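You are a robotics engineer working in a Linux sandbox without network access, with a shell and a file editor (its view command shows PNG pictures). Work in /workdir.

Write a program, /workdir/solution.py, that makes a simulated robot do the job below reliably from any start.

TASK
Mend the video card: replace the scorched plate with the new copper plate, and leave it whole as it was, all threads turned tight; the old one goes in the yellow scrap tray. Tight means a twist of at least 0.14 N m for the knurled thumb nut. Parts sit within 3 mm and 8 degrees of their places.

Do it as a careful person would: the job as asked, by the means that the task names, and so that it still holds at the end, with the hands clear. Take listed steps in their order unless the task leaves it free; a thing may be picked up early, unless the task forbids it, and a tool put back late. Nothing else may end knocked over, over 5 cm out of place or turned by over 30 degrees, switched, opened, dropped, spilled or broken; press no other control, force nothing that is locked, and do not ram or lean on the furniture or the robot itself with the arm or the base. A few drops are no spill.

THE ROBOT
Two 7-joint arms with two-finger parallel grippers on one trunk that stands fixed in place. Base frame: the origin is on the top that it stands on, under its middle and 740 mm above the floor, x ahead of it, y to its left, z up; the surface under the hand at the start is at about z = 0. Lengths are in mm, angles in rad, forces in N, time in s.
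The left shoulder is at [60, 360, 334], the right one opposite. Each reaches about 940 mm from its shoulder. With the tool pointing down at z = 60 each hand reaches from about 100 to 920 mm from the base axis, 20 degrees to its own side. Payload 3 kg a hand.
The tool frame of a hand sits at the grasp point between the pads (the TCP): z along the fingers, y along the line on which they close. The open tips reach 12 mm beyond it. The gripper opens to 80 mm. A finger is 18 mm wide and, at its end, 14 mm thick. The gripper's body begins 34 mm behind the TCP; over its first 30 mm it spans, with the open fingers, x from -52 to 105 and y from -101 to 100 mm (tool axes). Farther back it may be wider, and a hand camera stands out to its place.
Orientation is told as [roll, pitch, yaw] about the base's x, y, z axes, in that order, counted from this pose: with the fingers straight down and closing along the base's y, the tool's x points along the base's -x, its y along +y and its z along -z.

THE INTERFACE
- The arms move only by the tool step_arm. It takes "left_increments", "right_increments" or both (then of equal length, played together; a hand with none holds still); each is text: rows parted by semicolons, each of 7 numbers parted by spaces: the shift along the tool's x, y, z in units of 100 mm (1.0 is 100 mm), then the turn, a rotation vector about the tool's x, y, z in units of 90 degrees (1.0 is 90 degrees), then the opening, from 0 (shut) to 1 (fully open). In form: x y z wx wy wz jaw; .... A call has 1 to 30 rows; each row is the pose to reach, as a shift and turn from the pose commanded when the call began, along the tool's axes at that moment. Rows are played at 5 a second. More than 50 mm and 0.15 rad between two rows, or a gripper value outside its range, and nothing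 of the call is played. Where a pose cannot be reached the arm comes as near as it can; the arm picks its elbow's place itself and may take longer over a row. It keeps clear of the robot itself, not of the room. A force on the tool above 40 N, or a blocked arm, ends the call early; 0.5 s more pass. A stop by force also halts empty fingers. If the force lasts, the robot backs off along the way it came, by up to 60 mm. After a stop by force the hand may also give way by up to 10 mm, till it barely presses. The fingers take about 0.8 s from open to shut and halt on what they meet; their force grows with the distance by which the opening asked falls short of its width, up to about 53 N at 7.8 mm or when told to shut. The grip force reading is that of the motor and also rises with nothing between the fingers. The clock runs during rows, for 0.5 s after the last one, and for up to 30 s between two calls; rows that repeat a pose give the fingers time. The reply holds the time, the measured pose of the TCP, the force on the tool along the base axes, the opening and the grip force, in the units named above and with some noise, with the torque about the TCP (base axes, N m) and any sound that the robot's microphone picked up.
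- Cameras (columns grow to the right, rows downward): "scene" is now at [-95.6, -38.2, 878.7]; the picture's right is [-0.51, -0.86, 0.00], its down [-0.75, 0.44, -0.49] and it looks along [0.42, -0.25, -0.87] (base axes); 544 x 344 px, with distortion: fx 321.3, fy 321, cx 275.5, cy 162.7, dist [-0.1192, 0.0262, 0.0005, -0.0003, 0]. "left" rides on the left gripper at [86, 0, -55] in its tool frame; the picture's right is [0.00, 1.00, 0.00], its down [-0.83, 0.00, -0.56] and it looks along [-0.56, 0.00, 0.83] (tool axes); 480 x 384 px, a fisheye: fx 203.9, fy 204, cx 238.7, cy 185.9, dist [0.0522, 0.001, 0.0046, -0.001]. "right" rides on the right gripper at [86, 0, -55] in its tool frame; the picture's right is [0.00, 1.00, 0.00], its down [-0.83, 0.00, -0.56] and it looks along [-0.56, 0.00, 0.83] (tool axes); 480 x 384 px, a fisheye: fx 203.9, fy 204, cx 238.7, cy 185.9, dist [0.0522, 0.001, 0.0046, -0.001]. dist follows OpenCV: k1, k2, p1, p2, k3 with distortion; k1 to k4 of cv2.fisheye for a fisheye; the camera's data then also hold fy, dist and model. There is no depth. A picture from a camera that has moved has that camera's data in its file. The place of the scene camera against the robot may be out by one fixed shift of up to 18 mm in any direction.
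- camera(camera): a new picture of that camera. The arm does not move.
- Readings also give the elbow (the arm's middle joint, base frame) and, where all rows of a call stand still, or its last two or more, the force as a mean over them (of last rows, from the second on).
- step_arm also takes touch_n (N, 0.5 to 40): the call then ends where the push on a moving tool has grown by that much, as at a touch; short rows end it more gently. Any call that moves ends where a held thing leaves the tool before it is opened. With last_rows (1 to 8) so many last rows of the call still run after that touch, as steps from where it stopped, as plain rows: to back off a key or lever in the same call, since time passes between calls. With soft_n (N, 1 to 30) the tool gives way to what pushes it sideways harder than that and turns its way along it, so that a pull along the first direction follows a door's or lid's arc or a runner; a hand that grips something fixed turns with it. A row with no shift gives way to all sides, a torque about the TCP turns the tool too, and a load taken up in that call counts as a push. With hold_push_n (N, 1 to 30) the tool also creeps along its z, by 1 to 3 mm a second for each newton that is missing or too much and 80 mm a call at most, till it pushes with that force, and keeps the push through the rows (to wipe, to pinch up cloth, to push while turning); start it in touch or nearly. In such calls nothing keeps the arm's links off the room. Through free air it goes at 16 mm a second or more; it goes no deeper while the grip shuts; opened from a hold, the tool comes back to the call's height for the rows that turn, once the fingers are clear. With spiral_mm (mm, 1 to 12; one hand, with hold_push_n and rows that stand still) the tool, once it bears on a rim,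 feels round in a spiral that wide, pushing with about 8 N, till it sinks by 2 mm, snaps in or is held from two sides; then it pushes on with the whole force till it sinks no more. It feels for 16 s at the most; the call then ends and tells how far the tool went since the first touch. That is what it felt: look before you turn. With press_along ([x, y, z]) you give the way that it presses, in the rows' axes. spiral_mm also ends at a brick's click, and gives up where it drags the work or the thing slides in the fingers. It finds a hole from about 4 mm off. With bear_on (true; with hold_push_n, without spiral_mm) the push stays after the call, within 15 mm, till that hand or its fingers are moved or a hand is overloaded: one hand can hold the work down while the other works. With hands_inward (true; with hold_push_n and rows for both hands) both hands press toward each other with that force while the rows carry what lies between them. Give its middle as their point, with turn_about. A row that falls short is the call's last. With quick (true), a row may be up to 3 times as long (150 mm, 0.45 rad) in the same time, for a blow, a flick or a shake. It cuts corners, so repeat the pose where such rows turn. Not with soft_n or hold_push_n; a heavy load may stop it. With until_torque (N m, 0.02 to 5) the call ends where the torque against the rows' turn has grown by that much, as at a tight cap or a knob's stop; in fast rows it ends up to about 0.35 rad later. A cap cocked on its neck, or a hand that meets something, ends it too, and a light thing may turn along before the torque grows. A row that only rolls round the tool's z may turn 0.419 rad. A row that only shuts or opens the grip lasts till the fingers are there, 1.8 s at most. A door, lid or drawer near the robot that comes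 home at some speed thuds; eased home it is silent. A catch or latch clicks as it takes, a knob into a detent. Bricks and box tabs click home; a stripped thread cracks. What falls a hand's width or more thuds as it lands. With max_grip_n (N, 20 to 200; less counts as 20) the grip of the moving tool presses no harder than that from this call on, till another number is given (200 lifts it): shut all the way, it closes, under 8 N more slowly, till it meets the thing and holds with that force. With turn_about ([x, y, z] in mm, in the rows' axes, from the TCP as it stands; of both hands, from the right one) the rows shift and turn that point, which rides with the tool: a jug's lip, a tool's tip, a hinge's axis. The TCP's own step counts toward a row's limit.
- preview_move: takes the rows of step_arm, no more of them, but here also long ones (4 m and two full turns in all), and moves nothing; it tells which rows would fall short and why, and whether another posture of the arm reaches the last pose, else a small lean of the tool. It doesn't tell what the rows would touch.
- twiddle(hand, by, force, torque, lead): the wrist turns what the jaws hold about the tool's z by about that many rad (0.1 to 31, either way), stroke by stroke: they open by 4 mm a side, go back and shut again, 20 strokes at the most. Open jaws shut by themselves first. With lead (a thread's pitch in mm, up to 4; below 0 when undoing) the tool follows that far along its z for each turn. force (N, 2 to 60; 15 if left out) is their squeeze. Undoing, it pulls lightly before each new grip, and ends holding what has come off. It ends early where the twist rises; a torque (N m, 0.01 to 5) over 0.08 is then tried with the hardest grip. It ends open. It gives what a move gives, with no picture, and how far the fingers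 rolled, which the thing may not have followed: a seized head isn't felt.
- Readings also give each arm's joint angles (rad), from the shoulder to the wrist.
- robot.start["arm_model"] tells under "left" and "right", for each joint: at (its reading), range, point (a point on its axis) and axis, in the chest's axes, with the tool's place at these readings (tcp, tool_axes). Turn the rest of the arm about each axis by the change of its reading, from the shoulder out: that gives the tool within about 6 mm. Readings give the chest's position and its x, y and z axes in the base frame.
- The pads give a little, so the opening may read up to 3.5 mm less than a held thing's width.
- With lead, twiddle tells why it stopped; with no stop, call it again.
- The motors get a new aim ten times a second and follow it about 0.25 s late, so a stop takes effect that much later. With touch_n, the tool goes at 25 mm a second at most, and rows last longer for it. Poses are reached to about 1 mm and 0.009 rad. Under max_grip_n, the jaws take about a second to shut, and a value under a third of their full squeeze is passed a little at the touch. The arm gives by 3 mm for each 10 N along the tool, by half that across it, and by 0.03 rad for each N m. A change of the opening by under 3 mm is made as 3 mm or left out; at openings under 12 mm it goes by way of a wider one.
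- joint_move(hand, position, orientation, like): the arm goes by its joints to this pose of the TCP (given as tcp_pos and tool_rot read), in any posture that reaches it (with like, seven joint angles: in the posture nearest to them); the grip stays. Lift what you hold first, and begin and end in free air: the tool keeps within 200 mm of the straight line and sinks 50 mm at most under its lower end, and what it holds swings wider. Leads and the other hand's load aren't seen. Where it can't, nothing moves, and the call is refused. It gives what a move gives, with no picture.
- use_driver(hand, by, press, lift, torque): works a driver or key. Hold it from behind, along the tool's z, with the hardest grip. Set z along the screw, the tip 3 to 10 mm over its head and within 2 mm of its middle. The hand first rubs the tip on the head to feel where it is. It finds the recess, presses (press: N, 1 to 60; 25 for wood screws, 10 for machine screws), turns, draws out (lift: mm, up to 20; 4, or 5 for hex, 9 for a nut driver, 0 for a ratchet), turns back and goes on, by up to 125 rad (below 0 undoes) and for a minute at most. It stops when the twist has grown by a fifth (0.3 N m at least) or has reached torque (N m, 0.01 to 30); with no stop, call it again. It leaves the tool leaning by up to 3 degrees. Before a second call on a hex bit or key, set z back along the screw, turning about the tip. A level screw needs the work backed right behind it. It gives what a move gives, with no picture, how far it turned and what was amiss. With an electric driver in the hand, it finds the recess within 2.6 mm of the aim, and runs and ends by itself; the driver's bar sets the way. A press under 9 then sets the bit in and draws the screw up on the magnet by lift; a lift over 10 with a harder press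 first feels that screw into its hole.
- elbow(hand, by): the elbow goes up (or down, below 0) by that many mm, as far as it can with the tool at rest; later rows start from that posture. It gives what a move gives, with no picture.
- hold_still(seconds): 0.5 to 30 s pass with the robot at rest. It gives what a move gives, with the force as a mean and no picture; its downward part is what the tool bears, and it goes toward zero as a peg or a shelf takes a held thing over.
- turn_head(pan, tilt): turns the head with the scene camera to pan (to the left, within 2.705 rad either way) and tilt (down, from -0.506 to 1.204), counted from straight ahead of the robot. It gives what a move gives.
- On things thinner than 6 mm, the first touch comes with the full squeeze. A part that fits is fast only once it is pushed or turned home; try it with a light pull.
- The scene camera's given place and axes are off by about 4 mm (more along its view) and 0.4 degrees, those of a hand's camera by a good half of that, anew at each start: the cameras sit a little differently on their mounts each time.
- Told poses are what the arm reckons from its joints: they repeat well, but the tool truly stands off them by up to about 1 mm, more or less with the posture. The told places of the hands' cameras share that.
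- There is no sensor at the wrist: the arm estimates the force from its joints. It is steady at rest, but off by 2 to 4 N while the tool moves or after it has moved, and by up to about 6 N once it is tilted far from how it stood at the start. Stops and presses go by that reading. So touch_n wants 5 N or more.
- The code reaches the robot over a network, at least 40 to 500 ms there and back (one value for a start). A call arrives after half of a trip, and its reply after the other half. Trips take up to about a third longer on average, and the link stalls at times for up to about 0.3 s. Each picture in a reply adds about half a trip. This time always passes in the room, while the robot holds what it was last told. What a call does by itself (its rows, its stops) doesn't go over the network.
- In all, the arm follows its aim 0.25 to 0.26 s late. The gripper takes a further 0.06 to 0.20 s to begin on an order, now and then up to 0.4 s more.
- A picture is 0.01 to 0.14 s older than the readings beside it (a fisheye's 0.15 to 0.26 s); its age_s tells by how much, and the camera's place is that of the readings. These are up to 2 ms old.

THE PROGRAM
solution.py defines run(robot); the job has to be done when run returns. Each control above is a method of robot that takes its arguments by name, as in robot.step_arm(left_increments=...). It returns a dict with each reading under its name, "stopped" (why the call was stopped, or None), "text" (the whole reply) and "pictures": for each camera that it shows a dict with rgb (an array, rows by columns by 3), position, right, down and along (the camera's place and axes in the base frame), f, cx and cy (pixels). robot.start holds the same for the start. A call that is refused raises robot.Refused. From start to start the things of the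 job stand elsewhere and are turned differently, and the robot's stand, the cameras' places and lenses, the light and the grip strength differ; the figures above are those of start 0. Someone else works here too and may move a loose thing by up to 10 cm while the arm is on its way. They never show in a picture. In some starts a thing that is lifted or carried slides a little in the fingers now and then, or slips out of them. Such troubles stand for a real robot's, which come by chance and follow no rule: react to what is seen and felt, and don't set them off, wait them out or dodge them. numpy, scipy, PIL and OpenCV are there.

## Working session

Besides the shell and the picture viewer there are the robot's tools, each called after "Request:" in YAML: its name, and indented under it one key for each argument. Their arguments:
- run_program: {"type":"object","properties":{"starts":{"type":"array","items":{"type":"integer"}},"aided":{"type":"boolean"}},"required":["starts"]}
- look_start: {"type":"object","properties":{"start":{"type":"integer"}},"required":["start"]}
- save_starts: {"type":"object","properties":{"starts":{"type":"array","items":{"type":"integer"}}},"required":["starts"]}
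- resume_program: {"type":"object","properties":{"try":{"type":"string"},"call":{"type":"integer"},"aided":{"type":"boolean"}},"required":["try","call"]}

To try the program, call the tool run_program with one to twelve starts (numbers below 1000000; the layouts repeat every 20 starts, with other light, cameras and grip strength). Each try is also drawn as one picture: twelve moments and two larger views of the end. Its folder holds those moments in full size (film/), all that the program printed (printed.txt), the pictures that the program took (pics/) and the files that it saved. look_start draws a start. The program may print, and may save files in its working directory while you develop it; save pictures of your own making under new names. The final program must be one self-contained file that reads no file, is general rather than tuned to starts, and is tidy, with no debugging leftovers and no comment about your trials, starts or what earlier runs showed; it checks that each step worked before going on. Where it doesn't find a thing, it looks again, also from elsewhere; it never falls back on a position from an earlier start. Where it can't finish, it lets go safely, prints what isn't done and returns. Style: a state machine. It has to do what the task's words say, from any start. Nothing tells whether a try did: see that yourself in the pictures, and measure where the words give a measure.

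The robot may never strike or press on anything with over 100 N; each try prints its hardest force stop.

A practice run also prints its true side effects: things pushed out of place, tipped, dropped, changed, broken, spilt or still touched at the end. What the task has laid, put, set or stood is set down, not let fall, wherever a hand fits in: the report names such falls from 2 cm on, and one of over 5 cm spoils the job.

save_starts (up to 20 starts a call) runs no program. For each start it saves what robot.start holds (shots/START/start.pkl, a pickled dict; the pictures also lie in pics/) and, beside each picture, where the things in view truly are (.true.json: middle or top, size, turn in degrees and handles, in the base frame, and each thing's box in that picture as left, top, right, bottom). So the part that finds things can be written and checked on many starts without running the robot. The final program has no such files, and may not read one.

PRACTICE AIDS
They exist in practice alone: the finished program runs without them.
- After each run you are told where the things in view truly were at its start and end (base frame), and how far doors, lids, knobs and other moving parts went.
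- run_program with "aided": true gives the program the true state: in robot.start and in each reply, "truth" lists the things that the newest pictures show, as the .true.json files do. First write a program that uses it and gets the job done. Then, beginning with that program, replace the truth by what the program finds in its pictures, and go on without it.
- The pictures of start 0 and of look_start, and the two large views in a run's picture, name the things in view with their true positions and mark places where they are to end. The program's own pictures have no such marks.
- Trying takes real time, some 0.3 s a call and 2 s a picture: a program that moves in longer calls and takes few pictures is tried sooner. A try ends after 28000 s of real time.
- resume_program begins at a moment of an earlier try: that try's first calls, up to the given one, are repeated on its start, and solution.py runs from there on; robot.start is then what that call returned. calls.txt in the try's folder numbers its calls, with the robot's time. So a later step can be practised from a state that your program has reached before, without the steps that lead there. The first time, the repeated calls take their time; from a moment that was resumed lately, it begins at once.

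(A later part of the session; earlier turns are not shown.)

```bash
cd /workdir; wc -l src/*; cat dev/build.sh; cat dev/ed.py; cat src/10_geometry.py src/20_kinematics.py
```

```text
  108 src/10_geometry.py
  149 src/20_kinematics.py
  219 src/30_planner.py
  173 src/40_arm.py
  256 src/50_vision.py
  205 src/55_things.py
  260 src/60_handling.py
  402 src/70_job.py
 1772 total
#!/bin/bash
# build.sh dev|final [extra files]
cd /workdir; mode=$1; shift
if [ $mode = final ]; then cat src/*.py > solution.py; else cat src/*.py dev/tail.py "$@" > solution.py; fi
python3 -m py_compile solution.py && wc -l solution.py
def sub(path, old, new):
    path='/workdir/'+path; s=open(path).read()
    assert s.count(old)==1, (path, s.count(old), old)
    open(path,'w').write(s.replace(old,new))
def between(path, start, end, new):
    path='/workdir/'+path; s=open(path).read()
    assert s.count(start)==1, (path, s.count(start), start)
    a=s.index(start); b=s.index(end,a+1) if end else len(s)
    open(path,'w').write(s[:a]+new+s[b:])
K,P,A,V,T,H,J=('src/'+n+'.py' for n in ('20_kinematics','30_planner','40_arm','50_vision','55_things','60_handling','70_job'))
"""Mends a video card: swaps the scorched plate under its cooler for the new copper plate.

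Lengths are in mm, angles in rad, forces in N. A pose is a 4 x 4 matrix in the base frame.
"""
import contextlib
import copy
import dataclasses
import enum
import itertools
import math

import cv2
import numpy as np
from scipy.sparse.csgraph import dijkstra
from scipy.spatial.transform import Rotation

# ----------------------------------------------------------------------------- geometry

FINGERS_DOWN = np.diag([-1.0, 1.0, -1.0, 1.0])
inv = np.linalg.inv
norm = np.linalg.norm


def wrap(angle, period=2 * math.pi):
    return (angle + period / 2) % period - period / 2


def pose(position=(0, 0, 0), turn=(0, 0, 0)):
    matrix = np.eye(4)
    matrix[:3, :3] = Rotation.from_rotvec(np.asarray(turn, float)).as_matrix()
    matrix[:3, 3] = position
    return matrix


def level(x, y, z=0.0, yaw=0.0):
    return pose((x, y, z), (0, 0, yaw))


def shifted(matrix, x=0.0, y=0.0, z=0.0):
    return level(x, y, z) @ matrix


def at_height(matrix, z):
    return shifted(matrix, z=z - matrix[2, 3])


def yaw_of(matrix):
    return math.atan2(matrix[1, 0], matrix[0, 0])


def tilt_of(matrix):
    return math.acos(min(1.0, abs(matrix[2, 2])))


def turn_of(matrix):
    return Rotation.from_matrix(matrix[:3, :3]).as_rotvec()


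def carry(matrix, points):
    """Points given in the frame of a pose, in the frame that the pose is given in."""
    return np.asarray(points, float) @ matrix[:3, :3].T + matrix[:3, 3]


def carry_each(matrices, points):
    return np.array([carry(matrix, points) for matrix in matrices])


def gap(a, b):
    """Distance and angle between two poses."""
    between = inv(a) @ b
    return norm(between[:3, 3]), norm(turn_of(between))


def blend(a, b, share):
    between = inv(a) @ b
    return a @ pose(between[:3, 3] * share, turn_of(between) * share)


def densify(path, step, turn_step):
    """The poses after the first along a path, no more than a step apart."""
    poses = []
    for a, b in zip(path, path[1:]):
        distance, angle = gap(a, b)
        count = max(1, math.ceil(distance / step - 1e-6), math.ceil(angle / turn_step - 1e-6))
        poses += [blend(a, b, i / count) for i in range(1, count + 1)]
    return poses


def grid(xs, ys, z=0.0):
    return np.stack(np.broadcast_arrays(*np.meshgrid(xs, ys), z), -1)


class Box:
    """A solid block, given by the pose of the middle of its top and its size."""

    def __init__(self, top, size):
        self.half = np.array(size, float) / 2
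        self.to_box = inv(top @ level(0, 0, -self.half[2]))
        self.top = top[2, 3] + np.abs(top[2, :2]) @ self.half[:2]

    def distance(self, points):
        beyond = np.abs(carry(self.to_box, points)) - self.half
        return norm(np.maximum(beyond, 0), axis=-1) + np.minimum(beyond.max(-1), 0)

    def ground_distance(self, points):
        return norm(np.maximum(np.abs(carry(self.to_box, points)[..., :2]) - self.half[:2], 0), axis=-1)


# ----------------------------------------------------------------------------- the robot's shape

SIDE = {'right': 1.0, 'left': -1.0}
JOINT_OFFSETS = [(0, 0, 0), (0, 0, -1), (0, 316, 1), (82.5, 0, 1), (-82.5, 384, -1), (0, 0, 1), (88, 0, 1)]
JOINT_SIGNS = np.array([1, 1, 1, -1, 1, -1, 1])
TOOL_LENGTH = 207.0
JOINT_LOW = np.array([-2.862, -1.728, -2.862, 0.105, -2.862, -0.576, -3.648])
JOINT_HIGH = np.array([2.862, 1.728, 2.862, 3.037, 2.862, 3.124, 2.077])

# Balls (x, y, z, radius) that cover each link in its own frame; the last frame is the tool's.
LINK_BALLS = [
    [(0, -80, 0, 58), (0, -30, 0, 60), (0, -10, -60, 58), (0, 0, -120, 58), (0, 0, -170, 58)],
    [(0, 0, 30, 60), (0, 0, 80, 58), (0, -60, 15, 58), (0, -120, 0, 58), (0, -170, 0, 58)],
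    [(0, 0, -60, 55), (0, 0, -100, 58), (40, 25, -35, 55), (82, 60, 0, 55), (82, 20, 0, 55)],
    [(0, 0, 20, 55), (0, 0, 60, 55), (-40, 35, 25, 55), (-82, 95, 0, 58), (-82, 60, 0, 55)],
    [(0, 0, -220, 58), (0, 45, -180, 48), (0, 75, -135, 35), (0, 85, -95, 35), (0, 90, -55, 38),
     (0, 55, 0, 50), (0, 80, 0, 50)],
    [(0, 0, 0, 50), (0, 0, -15, 48), (45, 15, 0, 50), (88, 35, 0, 48), (88, -10, 0, 48)],
    [],
    [(0, 0, -130, 46), (87, 0, -63, 22), (70, 0, -90, 18), (45, 0, -115, 22)]
    + [(0, y, z, 31) for y in (-72, -36, 0, 36, 72) for z in (-82, -65)],
]
BALL_LINK = np.array([link for link, balls in enumerate(LINK_BALLS) for _ in balls])
BALL_CENTRE = np.array([ball[:3] for balls in LINK_BALLS for ball in balls], float)
BALL_RADIUS = np.array([ball[3] for balls in LINK_BALLS for ball in balls], float)


def other(hand):
    return 'left' if hand == 'right' else 'right'


def shoulder(hand):
    return np.array([60.0, -360.0 * SIDE[hand], 334.0])


def about_z(angle):
    cos, sin = np.cos(angle), np.sin(angle)
    matrix = np.zeros(np.shape(angle) + (3, 3))
    matrix[..., 0, 0], matrix[..., 0, 1], matrix[..., 1, 0], matrix[..., 1, 1] = cos, -sin, sin, cos
    matrix[..., 2, 2] = 1
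    return matrix


def about_x(quarters):
    return np.array([[1.0, 0, 0], [0, 1 - abs(quarters), -quarters], [0, quarters, 1 - abs(quarters)]])


def mirrored(hand, matrix):
    """The left arm is the right one's mirror image: turns a pose of the one into that of the other."""
    mirror = np.diag([1.0, SIDE[hand], 1.0, 1.0])
    return mirror @ matrix @ mirror


def link_frames(joints):
    """Origins and axes of the right arm's seven links and its tool, for any array of postures."""
    angles = np.asarray(joints, float) * JOINT_SIGNS + [0, 0, 0, 0, 0, math.pi, math.pi]
    origin = np.broadcast_to(shoulder('right'), angles.shape[:-1] + (3,))
    rotation = np.eye(3)
    origins, rotations = [], []
    for index, (across, along, quarters) in enumerate(JOINT_OFFSETS):
        origin = origin + rotation @ np.array([across, -along * quarters, 0.0])
        rotation = rotation @ about_x(quarters) @ about_z(angles[..., index])
        origins.append(origin)
        rotations.append(rotation)
    origins.append(origin + rotation[..., 2] * TOOL_LENGTH)
    return np.stack(origins, -2), np.stack(rotations + [rotation], -3)


def tool_pose(hand, joints):
    origins, rotations = link_frames(joints)
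    matrix = level(*origins[-1])
    matrix[:3, :3] = rotations[-1]
    return mirrored(hand, matrix)


def arm_shape(hand, joints, load=np.zeros((1, 3))):
    """The centres of an arm's balls, the places of points in its tool's frame, and the downward part of its z."""
    origins, rotations = link_frames(joints)
    side = (1, SIDE[hand], 1)
    balls = origins[..., BALL_LINK, :] + (rotations[..., BALL_LINK, :, :] * BALL_CENTRE[:, None, :]).sum(-1)
    points = origins[..., -1:, :] + (load * side) @ np.swapaxes(rotations[..., -1, :, :], -1, -2)
    return balls * side, points * side, -rotations[..., -1, 2, 2]


def postures_at(hand, tool, wrist_step=0.04):
    """The arm's postures that give a tool pose, swept over the last joint's range."""
    tool = mirrored(hand, tool)
    q7 = np.arange(JOINT_LOW[6], JOINT_HIGH[6], wrist_step)
    wrist = tool[:3, :3] @ about_z(-q7 - math.pi) @ about_x(-1)
    wrist_point = tool[:3, 3] - tool[:3, 2] * TOOL_LENGTH - 88 * wrist[..., 0]
    back = np.einsum('nij,ni->nj', wrist, shoulder('right') - wrist_point)
    upper, fore = math.hypot(316, 82.5), math.hypot(384, 82.5)
    cosine = (upper ** 2 + fore ** 2 - (back * back).sum(-1)) / (2 * upper * fore)
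    q4 = math.pi + math.atan2(82.5, 316) + math.atan2(82.5, 384) - np.arccos(np.clip(cosine, -1, 1))
    across = 82.5 - 82.5 * np.cos(q4) + 316 * np.sin(q4)
    along = -384 - 316 * np.cos(q4) - 82.5 * np.sin(q4)
    sine = back[:, 2] / across
    exists = (np.abs(cosine) < 1) & (np.abs(sine) < 1)
    first = np.arcsin(np.clip(sine, -1, 1))
    found = []
    for q5 in (first, wrap(math.pi - first)):
        q6 = np.arctan2(along, across * np.cos(q5)) - np.arctan2(back[:, 1], back[:, 0])
        rest = wrist @ about_z(-q6) @ about_x(-1) @ about_z(-q5) @ about_x(1) @ about_z(q4) @ about_x(-1)
        q2 = np.arccos(np.clip(rest[:, 2, 2], -1, 1))
        for sign in (1, -1):
            q1 = np.arctan2(sign * rest[:, 1, 2], sign * rest[:, 0, 2])
            q3 = np.arctan2(sign * rest[:, 2, 1], -sign * rest[:, 2, 0])
            bend = wrap(math.pi - q6 - 1.27) + 1.27
            found.append(np.stack([q1, sign * q2, q3, q4, q5, bend, q7], -1)[exists])
    found = np.concatenate(found)
    return found[((found > JOINT_LOW) & (found < JOINT_HIGH)).all(-1)]


def least_motion(jacobian, error):
    square = np.swapaxes(jacobian, 1, 2) @ jacobian + 1e-5 * np.eye(6)
    return (jacobian @ np.linalg.solve(square, error[..., None]))[..., 0]


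def follow(hand, postures, tools):
    """How postures go on along close tool poses with the least joint motion; nan where they can't."""
    joints = np.array(postures, float)
    course = np.full((len(joints), len(tools), 7), np.nan)
    alive = np.arange(len(joints))
    for index, tool in enumerate(mirrored(hand, np.array(tools))):
        moving = alive
        for _ in range(12):
            now = joints[moving]
            origins, rotations = link_frames(now)
            twist = tool[:3, :3] @ np.swapaxes(rotations[:, -1], 1, 2)
            turn = (twist[:, [2, 0, 1], [1, 2, 0]] - twist[:, [1, 2, 0], [2, 0, 1]]) / 2
            error = np.concatenate([(tool[:3, 3] - origins[:, -1]) / 1000, turn], -1)
            axes = rotations[:, :7, :, 2] * JOINT_SIGNS[:, None]
            jacobian = np.concatenate([np.cross(axes, origins[:, -1:] - origins[:, :7]) / 1000, axes], -1)
            step = least_motion(jacobian, error)
            stuck = ((now <= JOINT_LOW) & (step < 0)) | ((now >= JOINT_HIGH) & (step > 0))
            if stuck.any():
                step = least_motion(jacobian * ~stuck[..., None], error)
            size = np.abs(step).max(-1)
            joints[moving] = np.clip(now + step / np.maximum(size / 0.2, 1)[:, None], JOINT_LOW, JOINT_HIGH)
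            moving = moving[(size > 0.05) | (norm(error, axis=-1) > 0.02)]
            if not len(moving):
                break
        alive = np.setdiff1d(alive, moving)
        if not len(alive):
            break
        course[alive, index] = joints[alive]
    return course
```

```bash
cd /workdir; cat src/30_planner.py
```

```text
# ----------------------------------------------------------------------------- keeping clear

BASE_KEEP_OUT = 94.0
MAST_BAR = Box(level(-16, 0, 104), (178, 54, 18))
BASE_FEET = [Box(level(10, y, 80), (210, 190, 80)) for y in (-360, 360)]
NEAR_BALLS, FAR_BALLS, MOVING_BALLS, HAND_BALLS = BALL_LINK <= 2, BALL_LINK >= 4, BALL_LINK >= 2, BALL_LINK == 7
SELF_PAIRS = (BALL_LINK[NEAR_BALLS, None] < 2) | (BALL_LINK[FAR_BALLS] > 4)
SELF_GAPS = BALL_RADIUS[NEAR_BALLS, None] + BALL_RADIUS[FAR_BALLS] + np.where(BALL_LINK[FAR_BALLS] == 5, 11, 19)
UNSEEN_HEIGHT = 285.0
WORK_RADIUS = 470.0
TRAVEL_HEIGHT = 115.0
TRAVEL_TILT = 0.75
AMPLE_SLACK = 16.0
WRIST_ROOM = 206.0
JOINT_WEIGHTS = np.array([1, 1, 1, 1, 0.7, 0.7, 0.25])


def distances(a, b):
    square = (a * a).sum(-1)[..., :, None] + (b * b).sum(-1)[..., None, :] - 2 * a @ np.swapaxes(b, -1, -2)
    return np.sqrt(np.maximum(square, 0))


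def mast_distance(points):
    x, y, z = np.moveaxis(points, -1, 0)
    radius = np.hypot(x, y)
    foot = np.hypot(np.maximum(radius - 50, 0), np.maximum(z - 48, 0))
    neck = np.hypot(np.maximum(radius - 40, 0), np.maximum(z - 120, 0))
    pole = np.hypot(x + 0.22 * np.maximum(z - 100, 0), y) - 28
    return np.minimum(np.minimum(foot, neck), np.minimum(pole, MAST_BAR.distance(points)))


def raised(hand, tool, rise):
    """A tool's pose lifted straight up. It leans where the wrist would come too near the shoulder."""
    top = shifted(tool, z=rise)
    out = (carry(top, (0, 0, -TOOL_LENGTH)) - shoulder(hand)) * (1, 1, 0)
    lean = min(min(rise, top[2, 3] - 70) / 100, (WRIST_ROOM - norm(out)) / TOOL_LENGTH)
    return pose(top[:3, 3], max(lean, 0.0) * np.cross((0, 0, 1), out) / norm(out)) @ level(*-top[:3, 3]) @ top


def way_up(hand, tool):
    """Poses from a tool's up to the height of travel."""
    rise = max(TRAVEL_HEIGHT - tool[2, 3], 35)
    return [raised(hand, tool, rise * share) for share in (0, 0.5, 1)]


class Room:
    """What the arms keep clear of: the robot itself, the table and the things seen on it.

    Away from the place of work, and everywhere until that has been seen, they stay high.
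    """

    def __init__(self):
        self.work = None
        self.tall = []
        self.low = {}
        self.joints = {}
        self.load = np.zeros((0, 3))
        self.passed = {hand: np.zeros((0, 7)) for hand in SIDE}

    def tall_slack(self, balls, radius):
        """By how many mm balls are clear of the robot's fixed parts and the tall things, beyond the margins."""
        parts = [mast_distance(balls) - 7]
        for side in SIDE:
            column = norm(balls[..., :2] - shoulder(side)[:2], axis=-1) - BASE_KEEP_OUT
            parts.append(np.maximum(column, balls[..., 2] - 190))
        parts += [foot.distance(balls) - 20 for foot in BASE_FEET]
        parts += [solid.distance(balls) - 8 for solid in self.tall]
        return (np.minimum.reduce(parts) - radius).min(-1)

    def fixed_slack(self, balls, radius):
        """The same for all that doesn't move."""
        underside = balls[..., 2] - radius
        seen = -1000.0 if self.work is None else WORK_RADIUS - norm(balls[..., :2] - self.work, axis=-1) - radius
        parts = [np.maximum(underside - UNSEEN_HEIGHT, seen), 4 * (underside - 12)]
        parts += [5 * (solid.distance(balls) - radius) for solid in self.low.values()]
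        return np.minimum(np.minimum.reduce(parts).min(-1), self.tall_slack(balls, radius))

    def hand_slack(self, tools):
        return self.fixed_slack(carry_each(tools, BALL_CENTRE[HAND_BALLS]), BALL_RADIUS[HAND_BALLS])

    def slack(self, hand, joints, travelling=False):
        """By how many mm postures are clear of everything, beyond the margins."""
        joints = np.asarray(joints, float)
        balls, held, down = arm_shape(hand, np.nan_to_num(joints), np.vstack([(0, 0, 0), self.load]))
        moving, radius = balls[..., MOVING_BALLS, :], BALL_RADIUS[MOVING_BALLS]
        own = distances(balls[..., NEAR_BALLS, :], balls[..., FAR_BALLS, :]) - SELF_GAPS
        partner = arm_shape(other(hand), self.joints[other(hand)])[0]
        ends = np.sort(200 * np.minimum(joints - JOINT_LOW, JOINT_HIGH - joints) - 8, -1)
        parts = [
            ends[..., 0] if travelling else np.maximum(ends[..., 0], np.minimum(ends[..., 1] - 10, 3)),
            100 * (joints[..., 3] - 0.5),
            own[..., SELF_PAIRS].min(-1),
            ((distances(moving, partner) - BALL_RADIUS).min(-1) - radius - 25).min(-1),
            self.fixed_slack(moving, radius),
        ]
        if travelling:
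            tcp = held[..., 0, :]
            parts += [self.fixed_slack(held, np.r_[20.0, np.zeros(len(self.load))]), 3 * (tcp[..., 2] - TRAVEL_HEIGHT + 12)]
            parts += [300 * (down - math.cos(TRAVEL_TILT))] + [solid.distance(tcp) - 55 for solid in self.tall]
        return np.where(np.isnan(joints).any(-1), -1000.0, np.minimum.reduce(parts))

    def slack_along(self, hand, postures, tools):
        return self.slack(hand, follow(hand, postures, tools)).min(-1)

    def starts_for(self, hand, tools, most=24):
        """Postures at the first of close tool poses that can follow the rest, with their least slack."""
        postures = postures_at(hand, tools[0])
        postures = postures[np.abs(postures[:, 2]) < 2.3]
        slack = self.slack(hand, postures, travelling=True)
        postures, slack = postures[slack > 0], slack[slack > 0]
        keep = np.unique(np.linspace(0, len(postures) - 1, min(most, len(postures))).astype(int))
        postures, slack = postures[keep], slack[keep]
        if len(postures) and len(tools) > 1:
            slack = np.minimum(slack, self.slack_along(hand, postures, tools[1:]))
        return postures[slack > 0], slack[slack > 0]

    def plans(self, hand, options, wanted, from_here=False):
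        """The best of the (cost, path, detail) options, which come cheapest first, as (posture, path, detail)."""
        joints, found, effort = self.joints[hand], [], 0
        least = -4.0 if from_here else 0.0
        for cost, path, detail in options:
            better = sum(merit > AMPLE_SLACK - cost - 3 for _, merit, *_ in found)
            if better >= wanted or effort > (25 if better else 60 if found else 120):
                break
            tools = densify(path, 30, 0.3)
            if self.hand_slack(tools or path).min() <= least:
                continue
            effort += 1
            if from_here:
                postures, slack = joints[None], self.slack_along(hand, [joints], tools)
            else:
                postures, slack = self.starts_for(hand, path[:1] + tools)
            if len(slack) and slack.max() > least:
                merit = np.minimum(slack, AMPLE_SLACK) + 0.02 * np.minimum(slack, 60) - cost
                score = merit - 1.5 * np.abs(postures - joints) @ JOINT_WEIGHTS
                found.append((score.max(), merit.max(), postures[score.argmax()], path, detail))
        return [item[2:] for item in sorted(found, key=lambda item: -item[0])]

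    def can_stand(self, hand, tool):
        return self.hand_slack([tool])[0] > 0 and (self.slack(hand, postures_at(hand, tool, 0.08)) > 0).any()

    def can_reach(self, hand, path):
        """Whether the arm can follow a path that begins at the height of travel."""
        return self.hand_slack(path).min() > 0 and len(self.starts_for(hand, path[:1] + densify(path, 30, 0.3))[0]) > 0

    def free_between(self, hand, a, b):
        span = np.abs(b - a).max()
        share = np.linspace(0, 1, 3 + int(span / 0.04))
        slack = self.slack(hand, a + share[:, None] * (b - a), travelling=True)
        near_ends = np.minimum(min(slack[0] - 2, 0) + 40 * span * share,
                               min(slack[-1] - 2, 0) + 40 * span * (1 - share))
        return (slack >= np.minimum(near_ends, 15)).all()

    def waypoints(self, hand, start, goal, seed):
        """Free postures round two ends and between them, the more and the farther out the higher the seed."""
        chance = np.random.default_rng(seed)
        ends = [tool_pose(hand, start), tool_pose(hand, goal)]
        lifted = [follow(hand, [end], [shifted(tool, z=30 * i) for i in range(1, 9)])[0]
                  for end, tool in zip((start, goal), ends)]
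        groups = [(4, column[1::2]) for column in lifted]
        for end in (start, goal):
            groups += [(12, end + chance.normal(0, spread, (150, 7))) for spread in (0.1, 0.25)]
        between = []
        for share in chance.random(80 + 80 * seed):
            position = ends[0][:3, 3] + share * (ends[1] - ends[0])[:3, 3] + chance.normal(0, 140 + 40 * seed, 3)
            position[2] = max(position[2], TRAVEL_HEIGHT + 50 * chance.random())
            tool = pose(position, chance.normal(0, (0.25, 0.25, 0))) @ level(0, 0, 0, 7 * chance.random()) @ FINGERS_DOWN
            between.append(postures_at(hand, tool, 0.1))
        between = chance.permutation(np.concatenate(between))[:1200 + 1200 * seed]
        between[:, 6] = start[6] + chance.uniform(-0.2, 1.2, len(between)) * (goal - start)[6]
        between[:, 6] += chance.normal(0, 0.4 + 0.3 * seed, len(between))
        groups.append((220 + 120 * seed, between))
        return np.concatenate([group[self.slack(hand, group, travelling=True) > 16][:count] for count, group in groups])

    def route(self, hand, start, goal, seed=0):
        """Postures that lead from one to another by straight joint moves, or None."""
        if seed == 0 and self.free_between(hand, start, goal):
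            return [goal]
        passed = self.passed[hand][-60:]
        passed = passed[self.slack(hand, passed, travelling=True) > 16]
        nodes = np.vstack([start, goal, passed, self.waypoints(hand, start, goal, seed)])
        length = norm((nodes[:, None] - nodes) * JOINT_WEIGHTS, axis=-1)
        cost = length + 0.3 * length ** 2 + 0.3
        cost[0, 1] = 0
        free = set()
        for _ in range(600):
            before = dijkstra(cost, indices=0, return_predecessors=True)[1]
            if before[1] < 0:
                return None
            chain = [1]
            while chain[0] != 0:
                chain.insert(0, before[chain[0]])
            edges = [edge for edge in zip(chain, chain[1:]) if edge not in free]
            for i, j in edges:
                if self.free_between(hand, nodes[i], nodes[j]):
                    free.add((i, j))
                else:
                    cost[i, j] = cost[j, i] = 0
            if free.issuperset(edges):
                self.passed[hand] = np.unique(np.vstack([passed, nodes[chain]]), axis=0)
                return list(nodes[chain[1:]])
        return None

    def height_under(self, points, margin):
        """The top of the highest low thing near each point."""
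        tops = [np.where(solid.ground_distance(points) < margin, solid.top, 0.0) for solid in self.low.values()]
        return np.maximum.reduce(tops + [np.zeros(points.shape[:-1])])

    def skim(self, path, underside):
        """A path's poses, each set as low as lets points of the tool's frame pass over the things on the table."""
        tools = path[:1] + densify(path, 20, 0.2)
        points = carry_each(tools, underside)
        lifts = (np.maximum(self.height_under(points, 30) + 11, 38) - points[..., 2]).max(-1)
        heights = np.array([tool[2, 3] for tool in tools]) + lifts
        steps = np.arange(len(tools))
        heights = (heights - 15 * np.abs(steps[:, None] - steps)).max(-1)
        return [at_height(tool, z) for tool, z in zip(tools, heights)]
```

```bash
cd /workdir; cat src/40_arm.py
```

```text
# ----------------------------------------------------------------------------- moving an arm

REST = np.array([-1.2, -0.15, 0.0, 1.9, 0.0, 1.8, -0.8])
ROLL_STEP = 0.4
HOP = 0.4
FULL_GRIP = 200


class Trouble(Exception):
    """A step did not work out; the job looks again and tries anew."""


class NoWay(Trouble):
    """The arm can't get to where it is needed."""


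class Bumped(Trouble):
    """The arm has met something on a way that seemed free."""


def rows_text(start, rows):
    """(pose, opening) rows as the robot takes them, with turns that count on past a half turn."""
    lines, before = [], np.zeros(3)
    for tool, jaw in rows:
        step = inv(start) @ tool
        turn = turn_of(step)
        axis = turn / max(norm(turn), 1e-9)
        before = min((turn, turn - 2 * math.pi * axis), key=lambda choice: norm(choice - before))
        lines.append(' '.join('%.5f' % value for value in (*step[:3, 3] / 100, *before / (math.pi / 2), jaw)))
    return '; '.join(lines)


def rolled(tool, angle, rise=0.0):
    """Close poses that roll the tool about its z by an angle while it rises."""
    count = math.ceil(abs(angle) / ROLL_STEP)
    return [shifted(tool @ pose(turn=(0, 0, angle * i / count)), z=rise * i / count) for i in range(1, count + 1)]


class Arm:
    """One arm: its readings, the pose it was last told, its camera and its moves."""

    def __init__(self, robot, hand, room):
        self.robot, self.hand, self.room = robot, hand, room
        self.take(robot.start)
        self.aim = self.tool.copy()
        self.jaw = min(1.0, self.width / 80)
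        self.lens_shift, self.calibrated = np.zeros(6), False
        self.whites = [white_of(robot.start['pictures'][hand])]

    def take(self, reply):
        def reading(name):
            return np.array(reply[f'{self.hand}_{name}'], float)

        self.stopped = reply['stopped']
        self.tool = pose(reading('tcp_pos'), Rotation.from_euler('xyz', reading('tool_rot')).as_rotvec()) @ FINGERS_DOWN
        self.force = reading('mean force' if f'{self.hand}_mean force' in reply else 'force')
        self.twist = reading('moment')[2]
        self.width = float(reading('grip_width'))
        self.joints = self.room.joints[self.hand] = reading('joint angles')

    def look(self):
        picture = self.robot.camera(camera=self.hand)['pictures'][self.hand]
        if self.tool[2, 3] > UNSEEN_HEIGHT:
            self.whites.append(white_of(picture))
        return View(picture, self.lens_shift, self.tool, self.width, np.median(self.whites, 0))

    def play(self, rows, **options):
        """Plays (pose, opening) rows; tells whether the arm got to the last one."""
        for first in range(0, len(rows), 30):
            part = rows[first:first + 30]
            self.take(self.robot.step_arm(**{self.hand + '_increments': rows_text(self.aim, part)}, **options))
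            self.aim, self.jaw = part[-1]
            distance, angle = gap(self.aim, self.tool)
            if self.stopped or distance > 6 or angle > 0.06:
                self.aim = self.tool.copy()
                return False
        return True

    def move(self, *path, speed=120.0, jaw=None, rest=0, **options):
        jaw = self.jaw if jaw is None else jaw
        tools = densify([self.aim, *path], speed / 5, 0.14)
        return self.play([(tool, jaw) for tool in tools + tools[-1:] * rest], **options)

    def set_jaw(self, width, **options):
        return self.play([(self.aim, min(1.0, width / 80))] * 3, **options)

    def settle(self, target, lever=10.0, close=0.35):
        """Corrects the aim till the tool stands at a pose that it is near, coming down on it each time."""
        for _ in range(5):
            miss = inv(self.tool) @ target
            ends = np.array([(-lever, 0, 0), (lever, 0, 0)])
            if norm((carry(miss, ends) - ends) * (1, 1, 0.6), axis=-1).max() < close:
                return
            aim = self.aim @ blend(np.eye(4), miss, 0.65)
            if not self.move(shifted(aim, z=4), aim, speed=40, rest=1):
                raise Trouble('the hand did not get to its place')

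    def lower(self, depth, force=5.0, speed=15.0):
        """Goes straight down till it touches; tells whether it did."""
        self.move(shifted(self.aim, z=-depth), speed=speed, touch_n=force)
        return bool(self.stopped)

    def feel_round(self, radius, force=5.0):
        """Bears down and feels round in a spiral for the opening that the held thing fits."""
        down = self.aim[2, :3] * -1
        self.play([(self.aim, self.jaw)] * 3, hold_push_n=force, spiral_mm=radius, press_along=down.tolist())
        self.aim = self.tool.copy()

    def hover(self, tool, rise, **options):
        """Goes up or down to a height over a pose."""
        now = self.aim[2, 3] - tool[2, 3]
        rises = np.linspace(now, rise, 2 + int(abs(rise - now) / 22))[1:]
        return self.move(*(raised(self.hand, tool, height) for height in rises), **options)

    def rise(self, height=TRAVEL_HEIGHT):
        if self.aim[2, 3] < height - 1:
            self.hover(self.aim, height - self.aim[2, 3])

    def can_follow(self, path):
        rows = densify([self.aim, *path], 400, 1.5)
        if len(rows) > 30:
            rows = rows[:3] + rows[3:-3:math.ceil((len(rows) - 6) / 24)] + rows[-3:]
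        text = rows_text(self.aim, [(tool, self.jaw) for tool in rows])
        return 'would fall short' not in self.robot.preview_move(**{self.hand + '_increments': text})['text']

    def hop(self, joints):
        tool = tool_pose(self.hand, joints)
        angles = Rotation.from_matrix((tool @ FINGERS_DOWN)[:3, :3]).as_euler('xyz')
        try:
            self.take(self.robot.joint_move(hand=self.hand, position=tool[:3, 3].tolist(),
                                            orientation=angles.tolist(), like=joints.tolist()))
        except self.robot.Refused:
            return False
        arrived = not self.stopped and gap(tool, self.tool)[0] < 6
        self.aim = tool if arrived else self.tool.copy()
        if self.stopped:
            raise Bumped('the arm met something on its way')
        return arrived and norm(np.subtract(*link_frames([joints, self.joints])[0]), axis=-1).max() < 35

    def travel(self, goal):
        """Goes to a posture through free air, in hops short enough to keep to the route; tells whether it got there."""
        for seed in range(3):
            route = self.room.route(self.hand, self.joints, goal, seed)
            if route is None:
                continue
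            hops = []
            for a, b in zip([self.joints] + route, route):
                count = max(1, math.ceil(np.abs((b - a) * JOINT_WEIGHTS).max() / HOP))
                hops += [a + (b - a) * i / count for i in range(1, count + 1)]
            if all(self.hop(joints) for joints in hops):
                return True
        return False

    def stand_by(self):
        self.rise()
        return self.travel(REST)

    def get_ready(self, options, wanted=6):
        """Travels to the start of the best (cost, path, detail) option that it can follow; gives the detail."""
        self.rise()
        for posture, path, detail in self.room.plans(self.hand, options, wanted)[:5]:
            if self.travel(posture) and self.can_follow(path):
                return detail
        raise NoWay('the arm found no way')

    def way_on(self, options):
        """The detail of the best option that the arm can follow as it stands."""
        for _, path, detail in self.room.plans(self.hand, options, 3, from_here=True)[:8]:
            if self.can_follow(path):
                return detail
        raise NoWay('the arm found no way on')
```

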